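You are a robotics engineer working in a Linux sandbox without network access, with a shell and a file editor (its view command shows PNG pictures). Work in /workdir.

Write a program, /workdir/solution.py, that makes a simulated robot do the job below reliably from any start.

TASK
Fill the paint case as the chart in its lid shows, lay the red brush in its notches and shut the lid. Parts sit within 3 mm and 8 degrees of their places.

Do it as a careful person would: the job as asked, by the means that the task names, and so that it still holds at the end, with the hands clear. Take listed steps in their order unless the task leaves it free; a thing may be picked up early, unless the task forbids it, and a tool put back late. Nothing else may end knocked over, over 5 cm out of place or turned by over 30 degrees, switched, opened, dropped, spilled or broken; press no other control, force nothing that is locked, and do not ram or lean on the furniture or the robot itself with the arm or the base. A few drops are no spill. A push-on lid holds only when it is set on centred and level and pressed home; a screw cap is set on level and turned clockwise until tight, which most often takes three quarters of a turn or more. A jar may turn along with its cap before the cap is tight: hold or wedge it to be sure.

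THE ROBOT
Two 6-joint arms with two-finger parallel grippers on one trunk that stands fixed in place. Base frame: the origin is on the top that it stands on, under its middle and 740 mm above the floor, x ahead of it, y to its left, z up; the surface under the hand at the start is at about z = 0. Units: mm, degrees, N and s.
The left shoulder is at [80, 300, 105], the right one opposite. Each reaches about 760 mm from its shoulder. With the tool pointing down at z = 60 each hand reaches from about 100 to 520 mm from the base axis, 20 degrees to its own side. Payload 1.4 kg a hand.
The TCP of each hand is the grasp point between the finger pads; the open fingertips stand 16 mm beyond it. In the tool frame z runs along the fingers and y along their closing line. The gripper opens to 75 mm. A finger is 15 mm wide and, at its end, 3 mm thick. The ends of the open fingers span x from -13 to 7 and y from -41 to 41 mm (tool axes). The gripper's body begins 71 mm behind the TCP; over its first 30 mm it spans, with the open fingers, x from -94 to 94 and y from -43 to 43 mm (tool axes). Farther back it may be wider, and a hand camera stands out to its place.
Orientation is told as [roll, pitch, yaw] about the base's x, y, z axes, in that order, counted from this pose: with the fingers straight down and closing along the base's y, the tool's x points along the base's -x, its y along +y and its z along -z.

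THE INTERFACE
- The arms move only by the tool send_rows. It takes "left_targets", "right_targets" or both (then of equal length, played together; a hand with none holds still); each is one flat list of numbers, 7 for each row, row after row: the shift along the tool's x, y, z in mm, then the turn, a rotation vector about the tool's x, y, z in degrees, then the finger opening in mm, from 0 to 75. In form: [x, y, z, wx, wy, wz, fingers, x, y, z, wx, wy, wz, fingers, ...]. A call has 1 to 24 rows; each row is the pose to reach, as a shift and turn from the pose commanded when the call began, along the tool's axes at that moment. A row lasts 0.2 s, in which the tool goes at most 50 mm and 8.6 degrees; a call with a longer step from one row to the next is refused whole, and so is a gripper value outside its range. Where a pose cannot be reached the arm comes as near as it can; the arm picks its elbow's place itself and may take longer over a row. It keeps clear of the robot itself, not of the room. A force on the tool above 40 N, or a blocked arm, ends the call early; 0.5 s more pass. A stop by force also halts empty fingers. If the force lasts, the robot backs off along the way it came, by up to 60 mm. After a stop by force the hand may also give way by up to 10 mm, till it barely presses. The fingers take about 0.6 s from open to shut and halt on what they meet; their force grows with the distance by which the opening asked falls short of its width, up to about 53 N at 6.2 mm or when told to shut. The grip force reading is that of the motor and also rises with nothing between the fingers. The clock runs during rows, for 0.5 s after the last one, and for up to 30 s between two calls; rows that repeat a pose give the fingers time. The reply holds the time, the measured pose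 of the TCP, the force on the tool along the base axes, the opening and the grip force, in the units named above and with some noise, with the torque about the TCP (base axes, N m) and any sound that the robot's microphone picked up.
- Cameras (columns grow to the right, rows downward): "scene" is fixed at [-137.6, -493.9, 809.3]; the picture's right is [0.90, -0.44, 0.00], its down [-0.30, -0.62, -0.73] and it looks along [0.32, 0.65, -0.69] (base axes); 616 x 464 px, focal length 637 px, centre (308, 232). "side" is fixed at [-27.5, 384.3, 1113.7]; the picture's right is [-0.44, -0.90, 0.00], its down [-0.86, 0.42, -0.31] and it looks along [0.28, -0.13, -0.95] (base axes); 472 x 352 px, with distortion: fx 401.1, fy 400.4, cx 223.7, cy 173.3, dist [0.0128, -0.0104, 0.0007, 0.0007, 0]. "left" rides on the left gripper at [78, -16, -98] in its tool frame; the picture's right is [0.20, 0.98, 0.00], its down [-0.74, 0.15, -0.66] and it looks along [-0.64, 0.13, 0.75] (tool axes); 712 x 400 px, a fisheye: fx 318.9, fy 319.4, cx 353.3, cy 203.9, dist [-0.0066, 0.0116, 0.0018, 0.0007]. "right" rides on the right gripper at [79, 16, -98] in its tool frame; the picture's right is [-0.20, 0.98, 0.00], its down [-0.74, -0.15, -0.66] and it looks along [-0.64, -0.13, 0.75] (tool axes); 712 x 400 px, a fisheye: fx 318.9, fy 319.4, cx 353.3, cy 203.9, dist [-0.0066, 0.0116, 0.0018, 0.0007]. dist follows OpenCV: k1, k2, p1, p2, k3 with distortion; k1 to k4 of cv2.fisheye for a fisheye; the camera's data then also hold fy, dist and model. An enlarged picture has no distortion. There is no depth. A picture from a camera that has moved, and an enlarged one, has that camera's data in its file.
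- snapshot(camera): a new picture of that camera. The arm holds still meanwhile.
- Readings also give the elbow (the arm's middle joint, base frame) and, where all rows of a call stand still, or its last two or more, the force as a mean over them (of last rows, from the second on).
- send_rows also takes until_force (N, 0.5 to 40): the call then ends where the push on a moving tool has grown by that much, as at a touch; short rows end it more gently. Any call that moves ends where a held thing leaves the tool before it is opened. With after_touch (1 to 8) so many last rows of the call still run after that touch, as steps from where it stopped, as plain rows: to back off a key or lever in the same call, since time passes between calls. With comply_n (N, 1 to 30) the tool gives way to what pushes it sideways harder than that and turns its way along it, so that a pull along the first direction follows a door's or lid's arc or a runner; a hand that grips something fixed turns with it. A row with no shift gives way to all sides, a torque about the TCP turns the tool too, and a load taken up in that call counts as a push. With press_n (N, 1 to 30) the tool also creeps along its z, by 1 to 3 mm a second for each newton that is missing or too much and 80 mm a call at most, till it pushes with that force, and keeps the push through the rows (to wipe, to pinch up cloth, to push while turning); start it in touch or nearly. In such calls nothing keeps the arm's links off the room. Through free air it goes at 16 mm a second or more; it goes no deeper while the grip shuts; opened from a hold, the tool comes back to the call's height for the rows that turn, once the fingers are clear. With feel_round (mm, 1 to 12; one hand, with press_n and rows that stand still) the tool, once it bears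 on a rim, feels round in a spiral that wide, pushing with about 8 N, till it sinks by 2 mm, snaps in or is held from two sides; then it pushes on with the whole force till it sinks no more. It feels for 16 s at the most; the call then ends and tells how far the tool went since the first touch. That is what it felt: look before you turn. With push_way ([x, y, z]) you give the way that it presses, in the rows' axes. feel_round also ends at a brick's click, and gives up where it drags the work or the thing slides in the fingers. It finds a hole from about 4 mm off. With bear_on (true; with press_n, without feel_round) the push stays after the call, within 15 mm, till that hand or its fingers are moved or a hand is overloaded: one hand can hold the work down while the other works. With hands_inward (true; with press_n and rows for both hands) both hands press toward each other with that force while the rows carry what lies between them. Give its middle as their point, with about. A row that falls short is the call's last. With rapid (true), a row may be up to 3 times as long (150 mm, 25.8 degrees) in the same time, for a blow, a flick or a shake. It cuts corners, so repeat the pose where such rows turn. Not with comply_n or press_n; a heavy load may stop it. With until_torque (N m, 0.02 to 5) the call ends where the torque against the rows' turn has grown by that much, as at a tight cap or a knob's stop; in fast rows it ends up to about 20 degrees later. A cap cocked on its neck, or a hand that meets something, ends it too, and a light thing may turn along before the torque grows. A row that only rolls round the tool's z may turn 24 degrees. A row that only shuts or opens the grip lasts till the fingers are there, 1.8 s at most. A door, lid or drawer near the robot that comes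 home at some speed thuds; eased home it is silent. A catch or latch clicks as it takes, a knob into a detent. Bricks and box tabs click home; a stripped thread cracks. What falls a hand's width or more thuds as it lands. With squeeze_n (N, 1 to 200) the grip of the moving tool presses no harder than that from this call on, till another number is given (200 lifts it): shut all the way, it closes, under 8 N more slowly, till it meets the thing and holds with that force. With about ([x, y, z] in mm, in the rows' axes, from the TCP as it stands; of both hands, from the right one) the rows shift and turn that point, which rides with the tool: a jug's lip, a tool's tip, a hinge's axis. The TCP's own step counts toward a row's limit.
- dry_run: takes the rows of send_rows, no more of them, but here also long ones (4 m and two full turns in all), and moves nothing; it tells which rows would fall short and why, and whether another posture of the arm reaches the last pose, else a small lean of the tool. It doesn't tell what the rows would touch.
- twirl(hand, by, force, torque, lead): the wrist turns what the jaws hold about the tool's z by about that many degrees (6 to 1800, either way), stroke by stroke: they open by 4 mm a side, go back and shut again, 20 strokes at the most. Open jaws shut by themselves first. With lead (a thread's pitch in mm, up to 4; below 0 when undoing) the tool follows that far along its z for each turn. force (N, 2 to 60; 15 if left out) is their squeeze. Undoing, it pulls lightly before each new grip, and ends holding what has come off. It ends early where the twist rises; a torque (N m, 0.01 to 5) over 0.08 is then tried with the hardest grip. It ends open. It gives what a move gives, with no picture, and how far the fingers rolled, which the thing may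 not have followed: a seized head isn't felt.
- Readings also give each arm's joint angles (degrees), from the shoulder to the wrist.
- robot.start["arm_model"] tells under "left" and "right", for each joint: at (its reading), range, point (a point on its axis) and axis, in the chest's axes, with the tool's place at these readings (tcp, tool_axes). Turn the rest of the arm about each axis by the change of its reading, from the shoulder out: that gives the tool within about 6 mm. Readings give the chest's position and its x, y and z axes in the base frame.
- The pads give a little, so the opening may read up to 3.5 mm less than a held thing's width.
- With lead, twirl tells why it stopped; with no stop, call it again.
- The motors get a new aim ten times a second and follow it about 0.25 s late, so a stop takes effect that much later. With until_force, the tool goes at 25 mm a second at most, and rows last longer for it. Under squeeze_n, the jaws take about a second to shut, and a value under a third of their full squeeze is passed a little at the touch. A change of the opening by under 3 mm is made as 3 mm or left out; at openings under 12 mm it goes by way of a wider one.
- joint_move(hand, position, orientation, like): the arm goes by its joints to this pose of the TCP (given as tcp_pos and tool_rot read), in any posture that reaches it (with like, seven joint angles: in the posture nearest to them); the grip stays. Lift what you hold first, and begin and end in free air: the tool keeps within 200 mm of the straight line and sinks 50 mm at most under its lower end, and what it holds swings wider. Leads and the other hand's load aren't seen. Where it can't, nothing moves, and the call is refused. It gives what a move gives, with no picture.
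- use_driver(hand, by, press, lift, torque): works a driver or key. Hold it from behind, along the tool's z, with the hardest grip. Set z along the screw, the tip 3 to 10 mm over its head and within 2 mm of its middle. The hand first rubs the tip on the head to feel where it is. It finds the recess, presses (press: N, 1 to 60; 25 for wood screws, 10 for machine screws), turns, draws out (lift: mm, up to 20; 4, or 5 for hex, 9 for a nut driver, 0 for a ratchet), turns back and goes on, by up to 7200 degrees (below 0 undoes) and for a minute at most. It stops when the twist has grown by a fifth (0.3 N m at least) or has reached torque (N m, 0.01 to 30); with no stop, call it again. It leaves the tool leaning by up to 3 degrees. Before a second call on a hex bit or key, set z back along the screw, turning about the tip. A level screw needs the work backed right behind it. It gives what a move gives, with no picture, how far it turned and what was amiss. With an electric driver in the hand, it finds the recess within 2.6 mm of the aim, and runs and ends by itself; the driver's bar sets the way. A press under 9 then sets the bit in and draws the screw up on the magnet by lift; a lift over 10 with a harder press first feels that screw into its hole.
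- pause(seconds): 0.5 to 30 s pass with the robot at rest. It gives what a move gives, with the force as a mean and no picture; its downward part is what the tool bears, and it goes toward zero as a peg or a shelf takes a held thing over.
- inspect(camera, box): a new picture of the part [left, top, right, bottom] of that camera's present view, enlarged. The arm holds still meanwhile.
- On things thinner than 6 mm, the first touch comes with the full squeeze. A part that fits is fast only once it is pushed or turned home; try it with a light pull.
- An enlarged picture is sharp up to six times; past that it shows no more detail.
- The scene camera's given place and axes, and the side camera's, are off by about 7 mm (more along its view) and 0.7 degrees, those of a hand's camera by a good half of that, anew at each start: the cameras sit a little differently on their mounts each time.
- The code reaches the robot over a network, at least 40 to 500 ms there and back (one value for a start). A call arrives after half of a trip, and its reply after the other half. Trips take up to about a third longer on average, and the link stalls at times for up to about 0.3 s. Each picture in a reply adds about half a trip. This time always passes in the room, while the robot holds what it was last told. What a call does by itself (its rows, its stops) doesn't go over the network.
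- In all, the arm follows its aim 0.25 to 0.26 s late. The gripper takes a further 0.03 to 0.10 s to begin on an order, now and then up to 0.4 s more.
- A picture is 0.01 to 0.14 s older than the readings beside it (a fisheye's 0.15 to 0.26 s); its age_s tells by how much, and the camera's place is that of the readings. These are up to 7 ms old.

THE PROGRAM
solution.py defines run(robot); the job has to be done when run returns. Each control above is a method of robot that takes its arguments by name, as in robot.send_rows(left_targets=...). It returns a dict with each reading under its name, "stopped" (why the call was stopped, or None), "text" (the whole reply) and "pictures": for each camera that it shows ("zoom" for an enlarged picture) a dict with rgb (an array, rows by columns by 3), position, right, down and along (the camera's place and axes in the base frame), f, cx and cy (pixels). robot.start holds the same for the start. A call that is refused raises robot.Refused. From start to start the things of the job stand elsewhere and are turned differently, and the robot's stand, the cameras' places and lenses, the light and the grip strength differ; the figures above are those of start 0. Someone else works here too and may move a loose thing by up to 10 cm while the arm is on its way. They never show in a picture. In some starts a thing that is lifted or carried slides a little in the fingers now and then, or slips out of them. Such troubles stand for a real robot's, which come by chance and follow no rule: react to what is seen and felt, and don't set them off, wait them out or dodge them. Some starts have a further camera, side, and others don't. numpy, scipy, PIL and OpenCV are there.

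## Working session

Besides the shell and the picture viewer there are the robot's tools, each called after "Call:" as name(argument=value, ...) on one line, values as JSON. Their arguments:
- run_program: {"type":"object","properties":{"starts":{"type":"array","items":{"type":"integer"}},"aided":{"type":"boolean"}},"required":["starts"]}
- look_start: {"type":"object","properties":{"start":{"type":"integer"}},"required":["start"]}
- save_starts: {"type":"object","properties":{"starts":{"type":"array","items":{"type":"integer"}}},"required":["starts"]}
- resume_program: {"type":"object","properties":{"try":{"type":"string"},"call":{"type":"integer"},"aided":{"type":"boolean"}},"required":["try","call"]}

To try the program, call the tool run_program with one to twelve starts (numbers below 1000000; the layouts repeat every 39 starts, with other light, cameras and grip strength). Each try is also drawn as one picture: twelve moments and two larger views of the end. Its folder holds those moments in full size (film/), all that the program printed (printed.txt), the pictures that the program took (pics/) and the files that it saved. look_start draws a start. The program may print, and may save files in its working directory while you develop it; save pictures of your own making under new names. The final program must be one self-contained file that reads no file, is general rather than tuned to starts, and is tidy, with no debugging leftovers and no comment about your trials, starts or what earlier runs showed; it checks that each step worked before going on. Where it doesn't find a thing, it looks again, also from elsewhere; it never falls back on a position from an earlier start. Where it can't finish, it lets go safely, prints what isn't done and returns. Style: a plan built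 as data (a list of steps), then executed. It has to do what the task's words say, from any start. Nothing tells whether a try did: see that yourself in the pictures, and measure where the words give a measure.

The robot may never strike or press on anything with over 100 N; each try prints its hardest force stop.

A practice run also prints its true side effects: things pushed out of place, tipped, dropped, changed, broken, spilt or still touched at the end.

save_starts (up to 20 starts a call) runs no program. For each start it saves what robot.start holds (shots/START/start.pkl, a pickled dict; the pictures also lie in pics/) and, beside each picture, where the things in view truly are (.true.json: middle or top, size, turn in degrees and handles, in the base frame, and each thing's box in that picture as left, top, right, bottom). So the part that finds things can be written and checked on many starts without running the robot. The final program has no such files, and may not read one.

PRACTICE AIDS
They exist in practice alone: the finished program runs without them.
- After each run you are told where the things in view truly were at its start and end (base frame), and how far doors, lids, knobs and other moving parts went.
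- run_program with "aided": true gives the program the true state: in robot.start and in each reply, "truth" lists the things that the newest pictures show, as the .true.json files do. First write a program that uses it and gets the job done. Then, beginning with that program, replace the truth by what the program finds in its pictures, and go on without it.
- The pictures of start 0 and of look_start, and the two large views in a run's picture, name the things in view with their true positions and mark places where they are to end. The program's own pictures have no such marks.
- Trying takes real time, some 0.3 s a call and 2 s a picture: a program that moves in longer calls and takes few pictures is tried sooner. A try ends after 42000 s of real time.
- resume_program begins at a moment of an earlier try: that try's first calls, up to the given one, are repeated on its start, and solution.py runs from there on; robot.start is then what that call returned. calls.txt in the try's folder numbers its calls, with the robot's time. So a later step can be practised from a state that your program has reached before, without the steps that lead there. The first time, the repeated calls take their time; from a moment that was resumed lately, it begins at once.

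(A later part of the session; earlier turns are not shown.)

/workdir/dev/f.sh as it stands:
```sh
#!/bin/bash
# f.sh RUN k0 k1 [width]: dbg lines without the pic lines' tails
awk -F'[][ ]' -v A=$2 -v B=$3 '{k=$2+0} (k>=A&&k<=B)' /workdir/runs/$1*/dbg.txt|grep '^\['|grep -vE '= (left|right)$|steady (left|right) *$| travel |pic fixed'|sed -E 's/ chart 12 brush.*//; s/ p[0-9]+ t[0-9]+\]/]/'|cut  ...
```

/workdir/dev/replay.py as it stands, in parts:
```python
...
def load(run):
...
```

```bash
cd /workdir; export OMP_NUM_THREADS=1; dev/f.sh 031_start53 495 510 150 | head -16; cat > /tmp/q.py <<'E'
import sys; sys.path.insert(0,'/workdir/dev')
from replay import load
import numpy as np
L=load(sys.argv[1]); s=sys.argv[2]
for k in range(int(sys.argv[3]),int(sys.argv[4])+1):
    n,a,r=L[k][:3]
    if n!='send_rows': continue
    t=a.get(s+'_targets')
    if t: print(k,len(t)//7,np.round(t[-7:]).astype(int), np.round(r[s+'_tcp_pos']).astype(int), np.round(r[s+'_tool_rot']).astype(int), np.round(r[s+'_joint angles']).astype(int), r[s+'_width'], r['clock'], r.get('stopped'))
E
cp /tmp/q.py dev/rows.py; python dev/rows.py 31_53 right 500 510; dev/f.sh 031_start53 36 60 150 | head -30;  dev/f.sh 031_start53 104 122 150 | head -30
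```

```text
[495]   pic right case None pans 1 as 1
[496]   colour [1.02 0.99 0.94] [1.01 0.97 0.91] 3.5315343271730293
[498]   colour [1.02 1.   0.95] [1.02 0.99 0.94] 4.117724030981301
[498]   close [-1.6  0.2  0.3  0.2 -0.9 -0.9] [-1.   0.7 -0.5 -0.7  0.2  1.6]
[500]   down [-0.5 -1.  -0.8 -0.1 -0.1 -0.3]
[502]  seat_pan right 11
[504]    pic right case ('0.87', (7, -1)) pans 1 as 1
[506]   pic right case ('0.94', (6, 0)) pans 1 as 1
[507]     load 0.66/93 slipped 0.88/99 [  5.5  -0.1  -1.5  -0.2 -14.7  -0.5]
[507]   gaps [-2.6  3.6] h 26.7 pan [  4.    3.4  23.9   0.5 -14.5  -1.4] held [14.   0.1 21.2] 
[508]   !! Setback the right arm fell short of its aim
[510]   pic right case ('0.94', (8, -1)) pans 1 as 1
[510]  look_where_it_fell 
[510] attempt fill well 6 of the front row
[510]  is_in_after_all 11 = False
[510]  seat_pan right 11
500 4 [10  0 12  0  0  0 52] [260 155  26] [ -1 -40 111] [ 60  34   0  87  30  60 -43] 52.1 895.5 None
501 2 [0 0 0 0 0 0 0] [261 155  26] [ -1 -40 111] [ 60  34   0  87  29  60 -43] 35.0 897.1 None
502 4 [-21   0 -25   0   0   0   0] [260 156  55] [ -1 -40 111] [ 60  33   0  83  36  60 -43] 35.0 898.5 None
503 20 [ 259   60 -227    9    1   11    0] [ 324 -190   61] [ -1 -40  96] [  8   2   0 120  56  50 -87] 35.0 903.4 None
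505 6 [ 58  52 -48   3   0   4   0] [ 280 -269   59] [  0 -40  90] [ -11   -4    0  127   67   51 -105] 35.0 906.1 None
508 11 [ 11   2  12   2 -21  -4   0] [ 279 -267   55] [ -3 -50  93] [ -17    0    0  128   71   43 -117] 35.0 909.1 None
509 3 [-11   0 -10   0   0   0   0] [ 280 -268   69] [ -3 -50  93] [ -17   -1    0  125   74   43 -117] 35.0 910.3 None
[36]   pic left case ('0.77', (5, -1)) pans 10 as 10
[36]  view
[39]   pic left case ('0.84', (4, -1)) pans 10 as 10
[39]  view
[41]   pic left case None pans 10 as 10
[41]  view
[43]   pic left case ('0.86', (5, -1)) pans 10 as 10
[43] attempt see how much room there is
[43]  look_round [  +15] 5 
[43] attempt fetch out pans from behind the lid
[43]  best_hold [pan(433 -166 0 y-91 t0)] = Fork(left -104 -1   30.0) (7s cpu)
[43]  take_lid Fork(left -104 -1   30.0)
[43]    !! Blocked no clear way for the right arm
[43]   !! Blocked no clear way for the right arm
[43]  leave_lid_open Fork(left -104 -1   30.0) 
[43]  look_where_it_fell 
[43] attempt fetch out pans from behind the lid
[43]  best_hold [pan(433 -166 0 y-91 t0)] = Fork(left -104 -1   30.0) (6s cpu)
[43]  take_lid Fork(left -104 -1   30.0)
[43]    !! Blocked no clear way for the right arm
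[43]   !! Blocked no clear way for the right arm
[43]  leave_lid_open Fork(left -104 -1   30.0) 
[43]  look_where_it_fell 
[43] attempt fetch out pans from behind the lid
[43]  best_hold [pan(433 -166 0 y-91 t0)] = Fork(left -104 -1   30.0) (7s cpu)
[43]  take_lid Fork(left -104 -1   30.0)
[43]    !! Blocked no clear way for the right arm
[43]   !! Blocked no clear way for the right arm
[43]  leave_lid_open Fork(left -104 -1   30.0) 
[43]  look_where_it_fell 
[105]    pic right case ('0.84', (6, -1)) pans 10 as 10
[105]   look_where_it_fell 
[105]  clear_behind_lid
[105]   best_hold [pan(434 -164 0 y-91 t0)] = Fork(left -104 -1   30.0) (8s cpu)
[105]   take_lid Fork(left -104 -1   30.0)
[108]     pic left case None pans 10 as 10
[110]    pic left case ('0.81', (6, 0)) pans 10 as 10
[113]    turn_lid Fork(left -104 -1   30.0) 95.0 
[116]    lid width 0.0
[116]    !! Setback the lid is not between the fingers
[116]   leave_lid_open Fork(left -104 -1   30.0)
[116]    turn_lid Fork(left -104 -1   30.0) 112.0 
[119]    pic left case ('0.83', (5, 0)) pans 10 as 10
[119]  look_where_it_fell 
[119] attempt fill well 2 of the back row
[119]  is_in_after_all 1 = False
[119]  look_where_it_fell 
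[119]  look_again
[119]   scan_fixed
```

View /workdir/view/m.png

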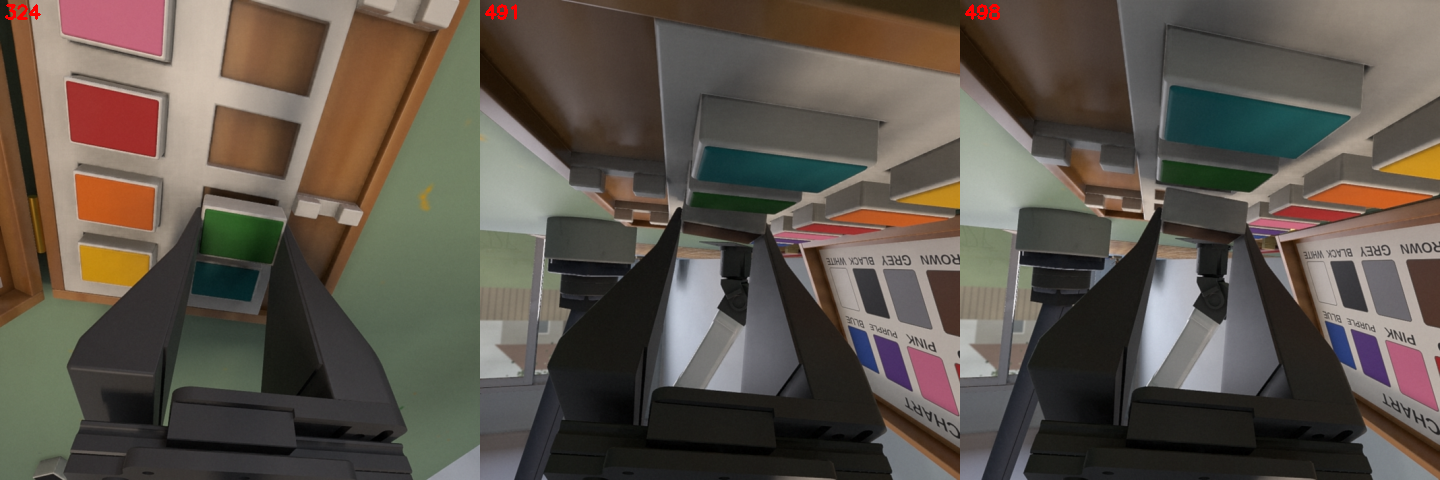

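```bash
cd /workdir; wc -l src/*.py; cat src/62_carry.py
```

```text
   337 src/10_geometry.py
   144 src/20_space.py
   285 src/30_picture.py
   148 src/40_models.py
    82 src/45_table.py
   262 src/47_find.py
   236 src/50_arm.py
   215 src/52_parts.py
   243 src/55_scene.py
   162 src/60_job.py
   422 src/62_carry.py
   177 src/64_lid.py
   294 src/70_survey.py
  3007 total


# ---------------------------------------------------------------------------
# Choosing how to move a part
# ---------------------------------------------------------------------------

STANDOFF, LOOKING_HEIGHT = (60.0, 35.0), 16.0


@dataclass
class Move:
    rating: float
    arm: Arm
    grip: Grip
    goal: np.ndarray


def rate_stops(space, tools, reserve=1.0):
    """How well a hand can come down to each tool frame, by its clearance and its joints' room; -inf if not at all."""
    stops = np.array([shift(z=z) @ tools for z in (0.0, 7.0, STANDOFF[-1])])
    room = space.room(stops).min(0)
    ratings = np.full(len(tools), -np.inf)
    worth = np.flatnonzero(room > 2.5 + 1.5 * reserve)
    if len(worth):
        down, low, high = space.gaps(stops[:, worth]).reshape(3, -1)
        gap = np.minimum(low, high)
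        reach = norm(tools[worth, :2, 3] - arm_base(space.side)[:2])
        rating = np.minimum(gap, 9) + 0.4 * np.minimum(room[worth], 14) - 0.008 * reach - 2 * np.maximum(4 - gap, 0)
        ratings[worth] = np.where(np.minimum(down + 1.2, gap) > 1.5 * reserve, rating - space.dislike(tools[worth]), -np.inf)
    return ratings


def release_opening(width):
    """Between two seated pans of a row, and beside the brush, the fingers have little room."""
    return width + (12.0 if width == PAN[1] else NARROW_GAPE)


def free_arms(rig):
    """Each arm that may pick something up, with where the other one will be meanwhile."""
    for arm in rig.arms.values():
        mate = rig.arms[other(arm.side)]
        if arm.at_lid is None:
            yield arm, rig.berth(mate) if mate.at_lid is None else mate.at_lid


def rate_grips(rig, arm, other_at, part, grips, poses, letting_go=False):
    """For each grip and each pose of the part, how well the hand can stand there."""
    openings = np.array([release_opening(grip.width) if letting_go else grip.opening for grip in grips])
    tools = np.reshape([grip.squared if letting_go else grip.tool for grip in grips], (-1, 1, 4, 4))
    tools = np.reshape(poses, (1, -1, 4, 4)) @ tools
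    ratings = np.zeros(tools.shape[:2])
    for opening in set(openings):
        some = tools[openings == opening]
        space = rig.space(arm, opening, part, other_at, loaded=False)
        ratings[openings == opening] = scored(partial(rate_stops, space), some.reshape(-1, 4, 4), 300).reshape(some.shape[:2])
    return ratings


def best_first(ratings, things):
    return [(ratings[k], things[k]) for k in np.argsort(-ratings) if ratings[k] > -np.inf]


def ways_to_pick(rig, part, makeshift=False):
    """For each free arm: the other arm's place, and the rated grips by which it can take the part, best first."""
    grips = part.grips(part.pose) + (part.makeshift_grips() if makeshift else [])
    tools = shift(z=LOOKING_HEIGHT) @ part.pose @ np.array([grip.tool for grip in grips])
    for arm, other_at in free_arms(rig):
        hidden = ~in_sight(np.tile(part.pose[:3, 3], (len(grips), 1)), (tools @ arm.mount)[:, :3, 3], rig.scene.lid_blocks())
        ratings = rate_grips(rig, arm, other_at, part, grips, part.pose)[:, 0] + [grip.liking for grip in grips]
        yield arm, other_at, best_first(ratings - 8 * hidden, grips)


def best_grip(rig, part, makeshift=False):
    return max((rated[0][0] for _, _, rated in ways_to_pick(rig, part, makeshift) if rated), default=-np.inf)


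def best_move(rig, part, goals, likings=0.0, most_grips=99, makeshift=False):
    """The best way in which one hand can bring a part to one of the goals, or None."""
    found = []
    for arm, other_at, rated in ways_to_pick(rig, part, makeshift):
        if rated and len(goals):
            picks, grips = zip(*rated[:most_grips])
            ratings = np.c_[list(picks)] + rate_grips(rig, arm, other_at, part, grips, goals, letting_go=True) + likings
            i, j = np.unravel_index(ratings.argmax(), ratings.shape)
            found += [Move(ratings[i, j], arm, grips[i], goals[j])] if ratings[i, j] > -np.inf else []
    return max(found, key=lambda move: move.rating, default=None)


def free_spots(rig, part, pose, count=100):
    """Frames, and their likings, at which to let a part that is posed so go on bare table, well away from everything."""
    scene, table = rig.scene, rig.scene.table
    x, y, yaw = rig.rng.uniform((100, -450, 0), (520, 450, 360), (2000, 3)).T
    spots = frame(rot(2, yaw), np.column_stack([x, y, 0 * x]))
    points = apply(spots, part.BALLS[::2, :3])
    gaps = [o.distance(points) for o in scene.low_blocks(part) + FOOT_PLATES]
    gaps += [o.distance(points) - 50 for o in POSTS + [table]] + [table.at(table.to_edge, points) - 50]
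    gaps += [o.distance(points + (0, 0, z)) - 45 for o in lid_blocks(scene.case, LID_OPEN) for z in (0, 150)]
    spots = spots[(np.min(gaps, (0, 2)) > 24) & table.at(table.bare, spots[:, :3, 3])]
    distances = norm(spots[:, :3, 3] - (pose[:3, 3] + (280, 0, 0)) / 2)
    spots = spots[np.argsort(distances * rig.rng.uniform(0.3, 1, len(spots)))[:count]]
    stances, likings = part.ways_to_lie(pose)
    return (spots[:, None] @ stances).reshape(-1, 4, 4), np.tile(likings, len(spots))


def move_aside(rig, part, goals=None):
    """A move to a free spot, or None. If there are goals, one more move has to bring the part to one of them."""
    if part.tumbled:
        return best_move(rig, part, *free_spots(rig, part, part.pose, 40))
    spots, likings = free_spots(rig, part, part.pose)
    if goals is not None:
        grips, onward = part.grips(part.on_table(part.pose)), np.full(len(spots), -np.inf)
        for arm, other_at in free_arms(rig):
            ratings = rate_grips(rig, arm, other_at, part, grips, goals, letting_go=True).max(1)
            for rating, grip in best_first(ratings + [grip.liking for grip in grips], grips)[:8]:
                onward = np.maximum(onward, rating + rate_grips(rig, arm, other_at, part, [grip], spots)[0])
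        spots, likings = spots[onward > -np.inf], 1.5 * onward[onward > -np.inf]
    return best_move(rig, part, spots, likings, 6, makeshift=best_grip(rig, part) < 4)


# ---------------------------------------------------------------------------
# Picking up and putting down
# ---------------------------------------------------------------------------

def raised(rig, arm, tool, opening, heights, without=None):
    """The tool frame lifted by the first of the heights that leaves it room."""
    tools = np.array([shift(z=z) @ tool for z in heights])
    space = rig.space(arm, opening, without)
    room = np.minimum(space.gaps(tools), 2 * space.room(tools))
    return tools[np.argmax(np.minimum(room, 10) - 0.01 * np.arange(len(tools)))]


def look_closely(rig, arm, part):
    """Measure a lying part from near by; gives its frame as this hand sees it."""
    picture = arm.look(apply(part.pose, (0, 0, 8)), 145 if isinstance(part, Pan) else 260)
    fit = part.locate(picture)
    if fit is None:
        rig.scene.lose(part, part.pose)
        raise Moved(f"the {part.NAME}")
    if isinstance(part, Pan):
        colour = pan_colour(picture, fit.pose) if stance_of(fit.pose) == UPRIGHT else None
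        dbg('colour', np.array2string(colour, precision=2) if colour is not None else None, np.array2string(part.colour, precision=2), picture.sharpness(fit.pose[:3, 3]))  #D
        part.readings += [] if colour is None else [(picture.sharpness(fit.pose[:3, 3]), colour)]
        if part.stands:
            arm.learn(picture, fit, is_case=False)
    return fit.pose


def pick(rig, part, move, still_wanted=lambda: True):
    arm, grip, scene = move.arm, move.grip, rig.scene
    mate, opening = rig.arms[other(arm.side)], grip.opening
    if mate.at_lid is None:
        rig.park(mate)
    planned, case = part.pose, scene.case
    rig.travel(arm, raised(rig, arm, planned @ grip.tool, opening, STANDOFF), opening, wary=near_lid(scene, planned))
    rig.glance(arm)
    if part not in scene.pans + [scene.brush] or shifted(planned, part.pose, 180) or not still_wanted():
        raise Moved(f"the {part.NAME}")
    if shifted(case, scene.case):
        raise Moved("the case")
    if abs(wrap(yaw_of(part.pose) - yaw_of(planned))) > 90:
        if isinstance(part, Brush):
            raise Moved("the brush")
        part.pose = part.pose @ HALF_TURN
    if part.doubt > 10:
        pose = look_closely(rig, arm, part)
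        part.pose, part.doubt = level(pose, part.pose[2, 3]) if tilt_of(part.pose) < 1 else pose, 5.0
        turn = norm(to_vector(inv(planned) @ part.pose)[3:])
        gap = rig.space(arm, opening, part).gaps(part.pose @ grip.tool)[0]
        if gap < -1.5 or 25 < turn < 155:
            raise Moved(f"the {part.NAME}")
    arm.settle(shift(z=LOOKING_HEIGHT) @ part.pose @ grip.tool)
    pose = look_closely(rig, arm, part)
    dbg('close', to_vector(inv(part.pose) @ pose), arm.offsets)  #D
    if not still_wanted():
        raise Setback("the pan is not of the colour that it seemed")
    aim = pose @ grip.tool @ inv(arm.tool) @ arm.aim
    arm.settle(shift(z=LOOKING_HEIGHT) @ aim)
    arm.move(aim, pace=0.6)
    dbg('down', to_vector(inv(pose @ grip.tool) @ arm.tool))  #D
    arm.move(opening=0, squeeze_n=part.SQUEEZE)
    if not grip.width - 4 < arm.width < max(grip.width + 2, opening - 8):
        arm.move(opening=opening)
        raise Setback(f"the fingers did not close on the {part.NAME}")
    arm.load = Load(part, inv(arm.tool) @ pose, arm.width)
    scene.take_up(part)
    arm.move(raised(rig, arm, arm.aim, arm.width, (33.0, 25.0)), pace=1.2)


def near_lid(scene, pose):
    return min(box.distance(pose[:3, 3] + (0, 0, 100)) for box in scene.lid_blocks()) < 170


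def look_at_load(arm, measure=True):
    """A close picture with the held part marked as hidden in it, after finding anew how that sits in the fingers."""
    load = arm.load
    picture = arm.look(arm.tool[:3, 3], 190 if isinstance(load.part, Pan) else 260)
    if measure:
        load.find(picture, arm.tool)
    arm.hide_load(picture, 0.7)
    return picture


def let_go(rig, arm, opening):
    """Open the fingers and lift them clear."""
    load, arm.load = arm.load, None
    load.part.pose, load.part.doubt = arm.tool @ load.held, 12.0
    arm.move(opening=opening)
    arm.move([shift(z=12) @ arm.aim, raised(rig, arm, arm.aim, opening, (32.0, 24.0))], pace=0.8)


def set_down(rig, arm, *wanted):
    """Stand the held part on the table: at a wanted frame if the way there is clear, else on any free spot."""
    spots, likings = free_spots(rig, arm.load.part, arm.tool @ arm.load.held, 200)
    tools = shift(z=1) @ spots @ inv(arm.load.held)
    ratings = scored(partial(rate_stops, rig.space(arm, arm.width + GAPE, loaded=False)), tools)
    others = best_first(ratings + likings - 0.02 * norm(tools[:, :3, 3] - arm.tool[:3, 3]), spots)[:20:5]
    for goal in [*wanted, *(spot for _, spot in others)]:
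        with suppress(Blocked):
            rig.travel(arm, raised(rig, arm, goal @ inv(arm.load.held), arm.width, (33.0, 25.0)))
            break
    else:
        raise Setback(f"there is no free spot for the {arm.load.part.NAME}")
    with suppress(Awkward):
        look_at_load(arm)
    part, held = arm.load.part, arm.load.held
    arm.move(shift(z=5) @ goal @ inv(held), pace=0.8)
    arm.lower(held[:3, 3], goal[2, 3] - 1.0, np.array([0, 0, 1.0]))
    let_go(rig, arm, arm.width + GAPE)
    part.pose = part.on_table(part.pose)
    rig.glance(arm)


def put_aside(rig, part, move):
    pick(rig, part, move)
    set_down(rig, move.arm, move.goal)


# ---------------------------------------------------------------------------
# Putting parts into the case
# ---------------------------------------------------------------------------

def measure_case(rig, arm, picture):
    """The case's frame as this hand sees it in a close picture."""
    scene = rig.scene
    fit = find_case(picture, scene.case[None], NEAR_STAGES, scene.filled, scene.lid)
    if fit is None:
        raise Moved("the case")
    arm.learn(picture, fit, is_case=True)
    scene.place_case(fit.pose, 4.0)
    return fit.pose


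def approach(rig, arm, goals):
    """Bring the held part over the one of the goals (in the case's frame) that suits its grip, and give that goal."""
    scene, held = rig.scene, arm.load.held
    rig.park(rig.arms[other(arm.side)])
    ratings = rate_stops(rig.space(arm, arm.width + 3, loaded=False), shift(z=2) @ scene.case @ goals @ inv(held), 0)
    if ratings.max() == -np.inf:
        raise Awkward(f"the {arm.load.part.NAME} cannot be put in as it is held")
    goal, case = goals[ratings.argmax()], scene.case
    rig.travel(arm, raised(rig, arm, case @ goal @ inv(held), arm.width, (30.0, 24.0)), wary=True)
    rig.glance(arm)
    if shifted(case, scene.case):
        raise Moved("the case")
    return goal


class Seating:
    """A held pan on its way into a well, which leaves it only half a millimetre a side.

    The pan is tilted, its low corner dipped into the well and slid into the well's corner; then it can go down.
    gaps are from the low corner to the well's two walls, height is that corner's over the tray.
    """

    TILT, HOVER_GAP, DIP = (4.5, 6.0), 3.0, -1.6

    def __init__(self, rig, arm, well):
        self.rig, self.arm, self.mouth = rig, arm, shift(*WELLS[well], TRAY_Z)
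        self.place = rig.scene.case @ self.mouth
        self.signs = max(grid((1, -1), (1, -1)), key=self.rate_corner)
        self.measure()

    @property
    def corner(self):
        return np.r_[self.signs * PAN[:2] / 2, 0]

    def rate_corner(self, signs):
        """The corner toward the arm's base is best, unless the tilted hand would come near the lid."""
        self.signs, arm = signs, self.arm
        tool = self.place @ self.posed(self.HOVER_GAP, 8.0) @ inv(arm.load.gripped)
        space = self.rig.space(arm, arm.width, loaded=False)
        return min(space.gaps(tool)[0], space.room(tool), 5) + 0.8 * signs @ np.sign(apply(inv(self.place), arm_base(arm.side))[:2])

    def measure(self, sunk=False):
        """A sunk pan's lower edges are hidden, so its place in the hand is then taken as it was."""
        arm = self.arm
        self.place = measure_case(self.rig, arm, look_at_load(arm, not sunk)) @ self.mouth
        self.pan = inv(self.place) @ arm.tool @ arm.load.held
        low = apply(self.pan, self.corner)
        self.gaps, self.height = WELL_HALF - self.signs * low[:2], low[2]
        dbg('gaps', self.gaps, 'h %.1f' % low[2], 'pan', to_vector(self.pan), 'held', to_vector(arm.load.held)[:3], 'sunk' * sunk)  #D

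    def posed(self, gaps, height, tilt=1.0):
        r = rot(1, self.TILT[1] * tilt * self.signs[0]) @ rot(0, -self.TILT[0] * tilt * self.signs[1])
        return frame(r, np.r_[self.signs * (np.array(WELL_HALF) - gaps), height]) @ shift(*-self.corner)

    def aim_for(self, pan):
        """The aim that moves the pan from where it was measured to this frame."""
        return self.place @ pan @ inv(self.place @ self.pan) @ self.arm.aim

    def hover(self):
        for n in range(7):
            wanted = self.posed(self.HOVER_GAP, 4.0 if self.height < 12 else 6.0)
            aim = between(self.arm.aim, self.aim_for(wanted), [1.0 if n < 2 else 0.7])[0]
            self.arm.settle(aim, self.place[:3, :3] @ np.r_[3 * self.signs, -6])
            self.measure()
            turn = to_vector(inv(wanted) @ self.pan)[3:]
            if (np.abs(self.gaps - self.HOVER_GAP).max() < 1.8 and 1 < self.height < 9
                    and abs(turn[2]) < 0.6 and norm(turn) < 1.8):
                break

    def slide(self):
        """Whether the low corner got into the well's corner; after more pushes a wider gap is put down to the eye."""
        up = self.place[:3, 2]
        self.arm.lower(apply(self.arm.load.held, self.corner), self.place[:3, 3] @ up + self.DIP, up)
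        step = np.r_[self.signs * (self.gaps + 2.8), 0]
        for n in range(5):
            self.arm.move(shift(*self.place[:3, :3] @ step) @ self.arm.aim, pace=0.2)
            self.measure(sunk=True)
            if self.gaps.min() < (-2.2 if self.height < -1.0 else -0.9):
                break
            if self.gaps.max() < 0.75 + 0.15 * n and self.height < -0.6:
                return True
            step = np.r_[self.signs * (self.gaps + 0.8) * (self.gaps > 0.6), np.clip(self.DIP - self.height, -2, 1)]
        return False

    def sink(self):
        """Whether the pan went down."""
        self.arm.move([self.aim_for(self.posed(self.gaps, -4.5, 0.8)), self.aim_for(self.posed(self.gaps + 1, -7, 0.1))],
                      pace=0.25)
        self.measure(sunk=True)
        return self.pan[2, 3] < -2.5 and np.abs(self.pan[:2, 3]).max() < 2.8


def seat_pan(rig, arm, well):
    if approach(rig, arm, well_goals(well))[0, 0] < 0:
        arm.load.gripped = arm.load.gripped @ HALF_TURN
    for _ in range(4):
        seating = Seating(rig, arm, well)
        seating.hover()
        if seating.slide() and seating.sink():
            break
        arm.move(shift(z=14) @ arm.tool, pace=0.5)
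    else:
        raise Awkward("the pan did not go into its well")
    part = arm.load.part
    let_go(rig, arm, release_opening(PAN[np.abs(arm.load.held[1, :2]).argmax()]))
    confirm_seat(rig, arm, part, well)


def confirm_seat(rig, arm, pan, well):
    """See that the pan sits in its well, and that those beside it still do."""
    scene = rig.scene
    scene.seat(pan, well)
    picture = arm.look(apply(scene.case, SEATS[well, :3, 3]), 190)
    try:
        case = measure_case(rig, arm, picture)
    except Moved:
        scene.unseat(well, SEATS[well])
        raise
    for k in list(scene.filled):
        top = apply(case @ SEATS[k], loop(*PAN[:2] / 2, PAN[2], 4))
        if k == well or picture.shows(picture.pixels(top)).all() and picture.sharpness(top).mean() > 2.4:
            pose = find_lodged_pan(picture, case, SEATS[k])
            dbg('lodged', k, None if pose is None else to_vector(inv(SEATS[k]) @ pose))  #D
            if pose is not None and not sits(pose, SEATS[k]):
                scene.unseat(k, pose)
            elif pose is None and k == well:
                scene.lose(scene.filled.pop(k), scene.case @ SEATS[k])
    if well not in scene.filled:
        raise Setback("the pan does not sit in its well")


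def lay_in_notches(rig, arm):
    scene, brush = rig.scene, arm.load.part
    goal = approach(rig, arm, BRUSH_GOALS)
    height = 14.0
    for _ in range(8):
        place = measure_case(rig, arm, look_at_load(arm)) @ goal
        off = inv(place) @ arm.tool @ arm.load.held
        ends = apply(off, [(-NOTCH_X, 0, 0), (NOTCH_X, 0, 0)])
        dbg('brush off', to_vector(off), 'held', to_vector(arm.load.held)[:3])  #D
        if abs(off[0, 3]) < 1.2 and np.abs(ends[:, 1]).max() < 1.5 and np.ptp(ends[:, 2]) < 2.5 and off[2, 3] < 11:
            break
        upright = frame(rot(0, np.degrees(np.arctan2(off[2, 1], off[2, 2]))), (0, 0, height))
        arm.settle(place @ upright @ inv(place @ off) @ arm.aim)
        height = 8.5
    arm.lower(arm.load.held[:3, 3], (place[:3, 3] + 0.5 * place[:3, 2]) @ place[:3, 2], place[:3, 2])
    let_go(rig, arm, release_opening(2 * BRUSH_RADIUS))
    brush.pose = scene.case @ goal
    confirm_brush(rig, arm)


def confirm_brush(rig, arm):
    scene, brush = rig.scene, rig.scene.brush
    picture = arm.look(brush.pose[:3, 3], 260)
    fit = brush.locate(picture)
    if fit is None:
        scene.lose(brush, brush.pose)
        raise Setback("the brush is not seen in its notches")
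    seen, hidden = inv(picture.pose) @ fit.pose, picture.hidden.copy()
    picture.hide(apply(seen, brush_block(HERE, 1.0).corners()))
    case, picture.hidden = measure_case(rig, arm, picture), hidden
    free = inv(case) @ picture.pose @ seen
    fit = fit_brush(picture, case @ level(free, LAID_Z), 3.0, 0.3)
    laid = free if fit is None else inv(case) @ fit.pose
    brush.pose = scene.case @ level(laid, LAID_Z)
    dbg('laid', to_vector(free), to_vector(laid))  #D
    scene.brush_laid = (norm(laid[:2, 3] - (0, NOTCH_Y)) < 2.2 and abs(yaw_of(laid)) < 3
                        and abs(free[2, 3] - LAID_Z) < 4 and tilt_of(free) < 3.5)
    if not scene.brush_laid:
        raise Setback("the brush does not lie right in its notches")
```

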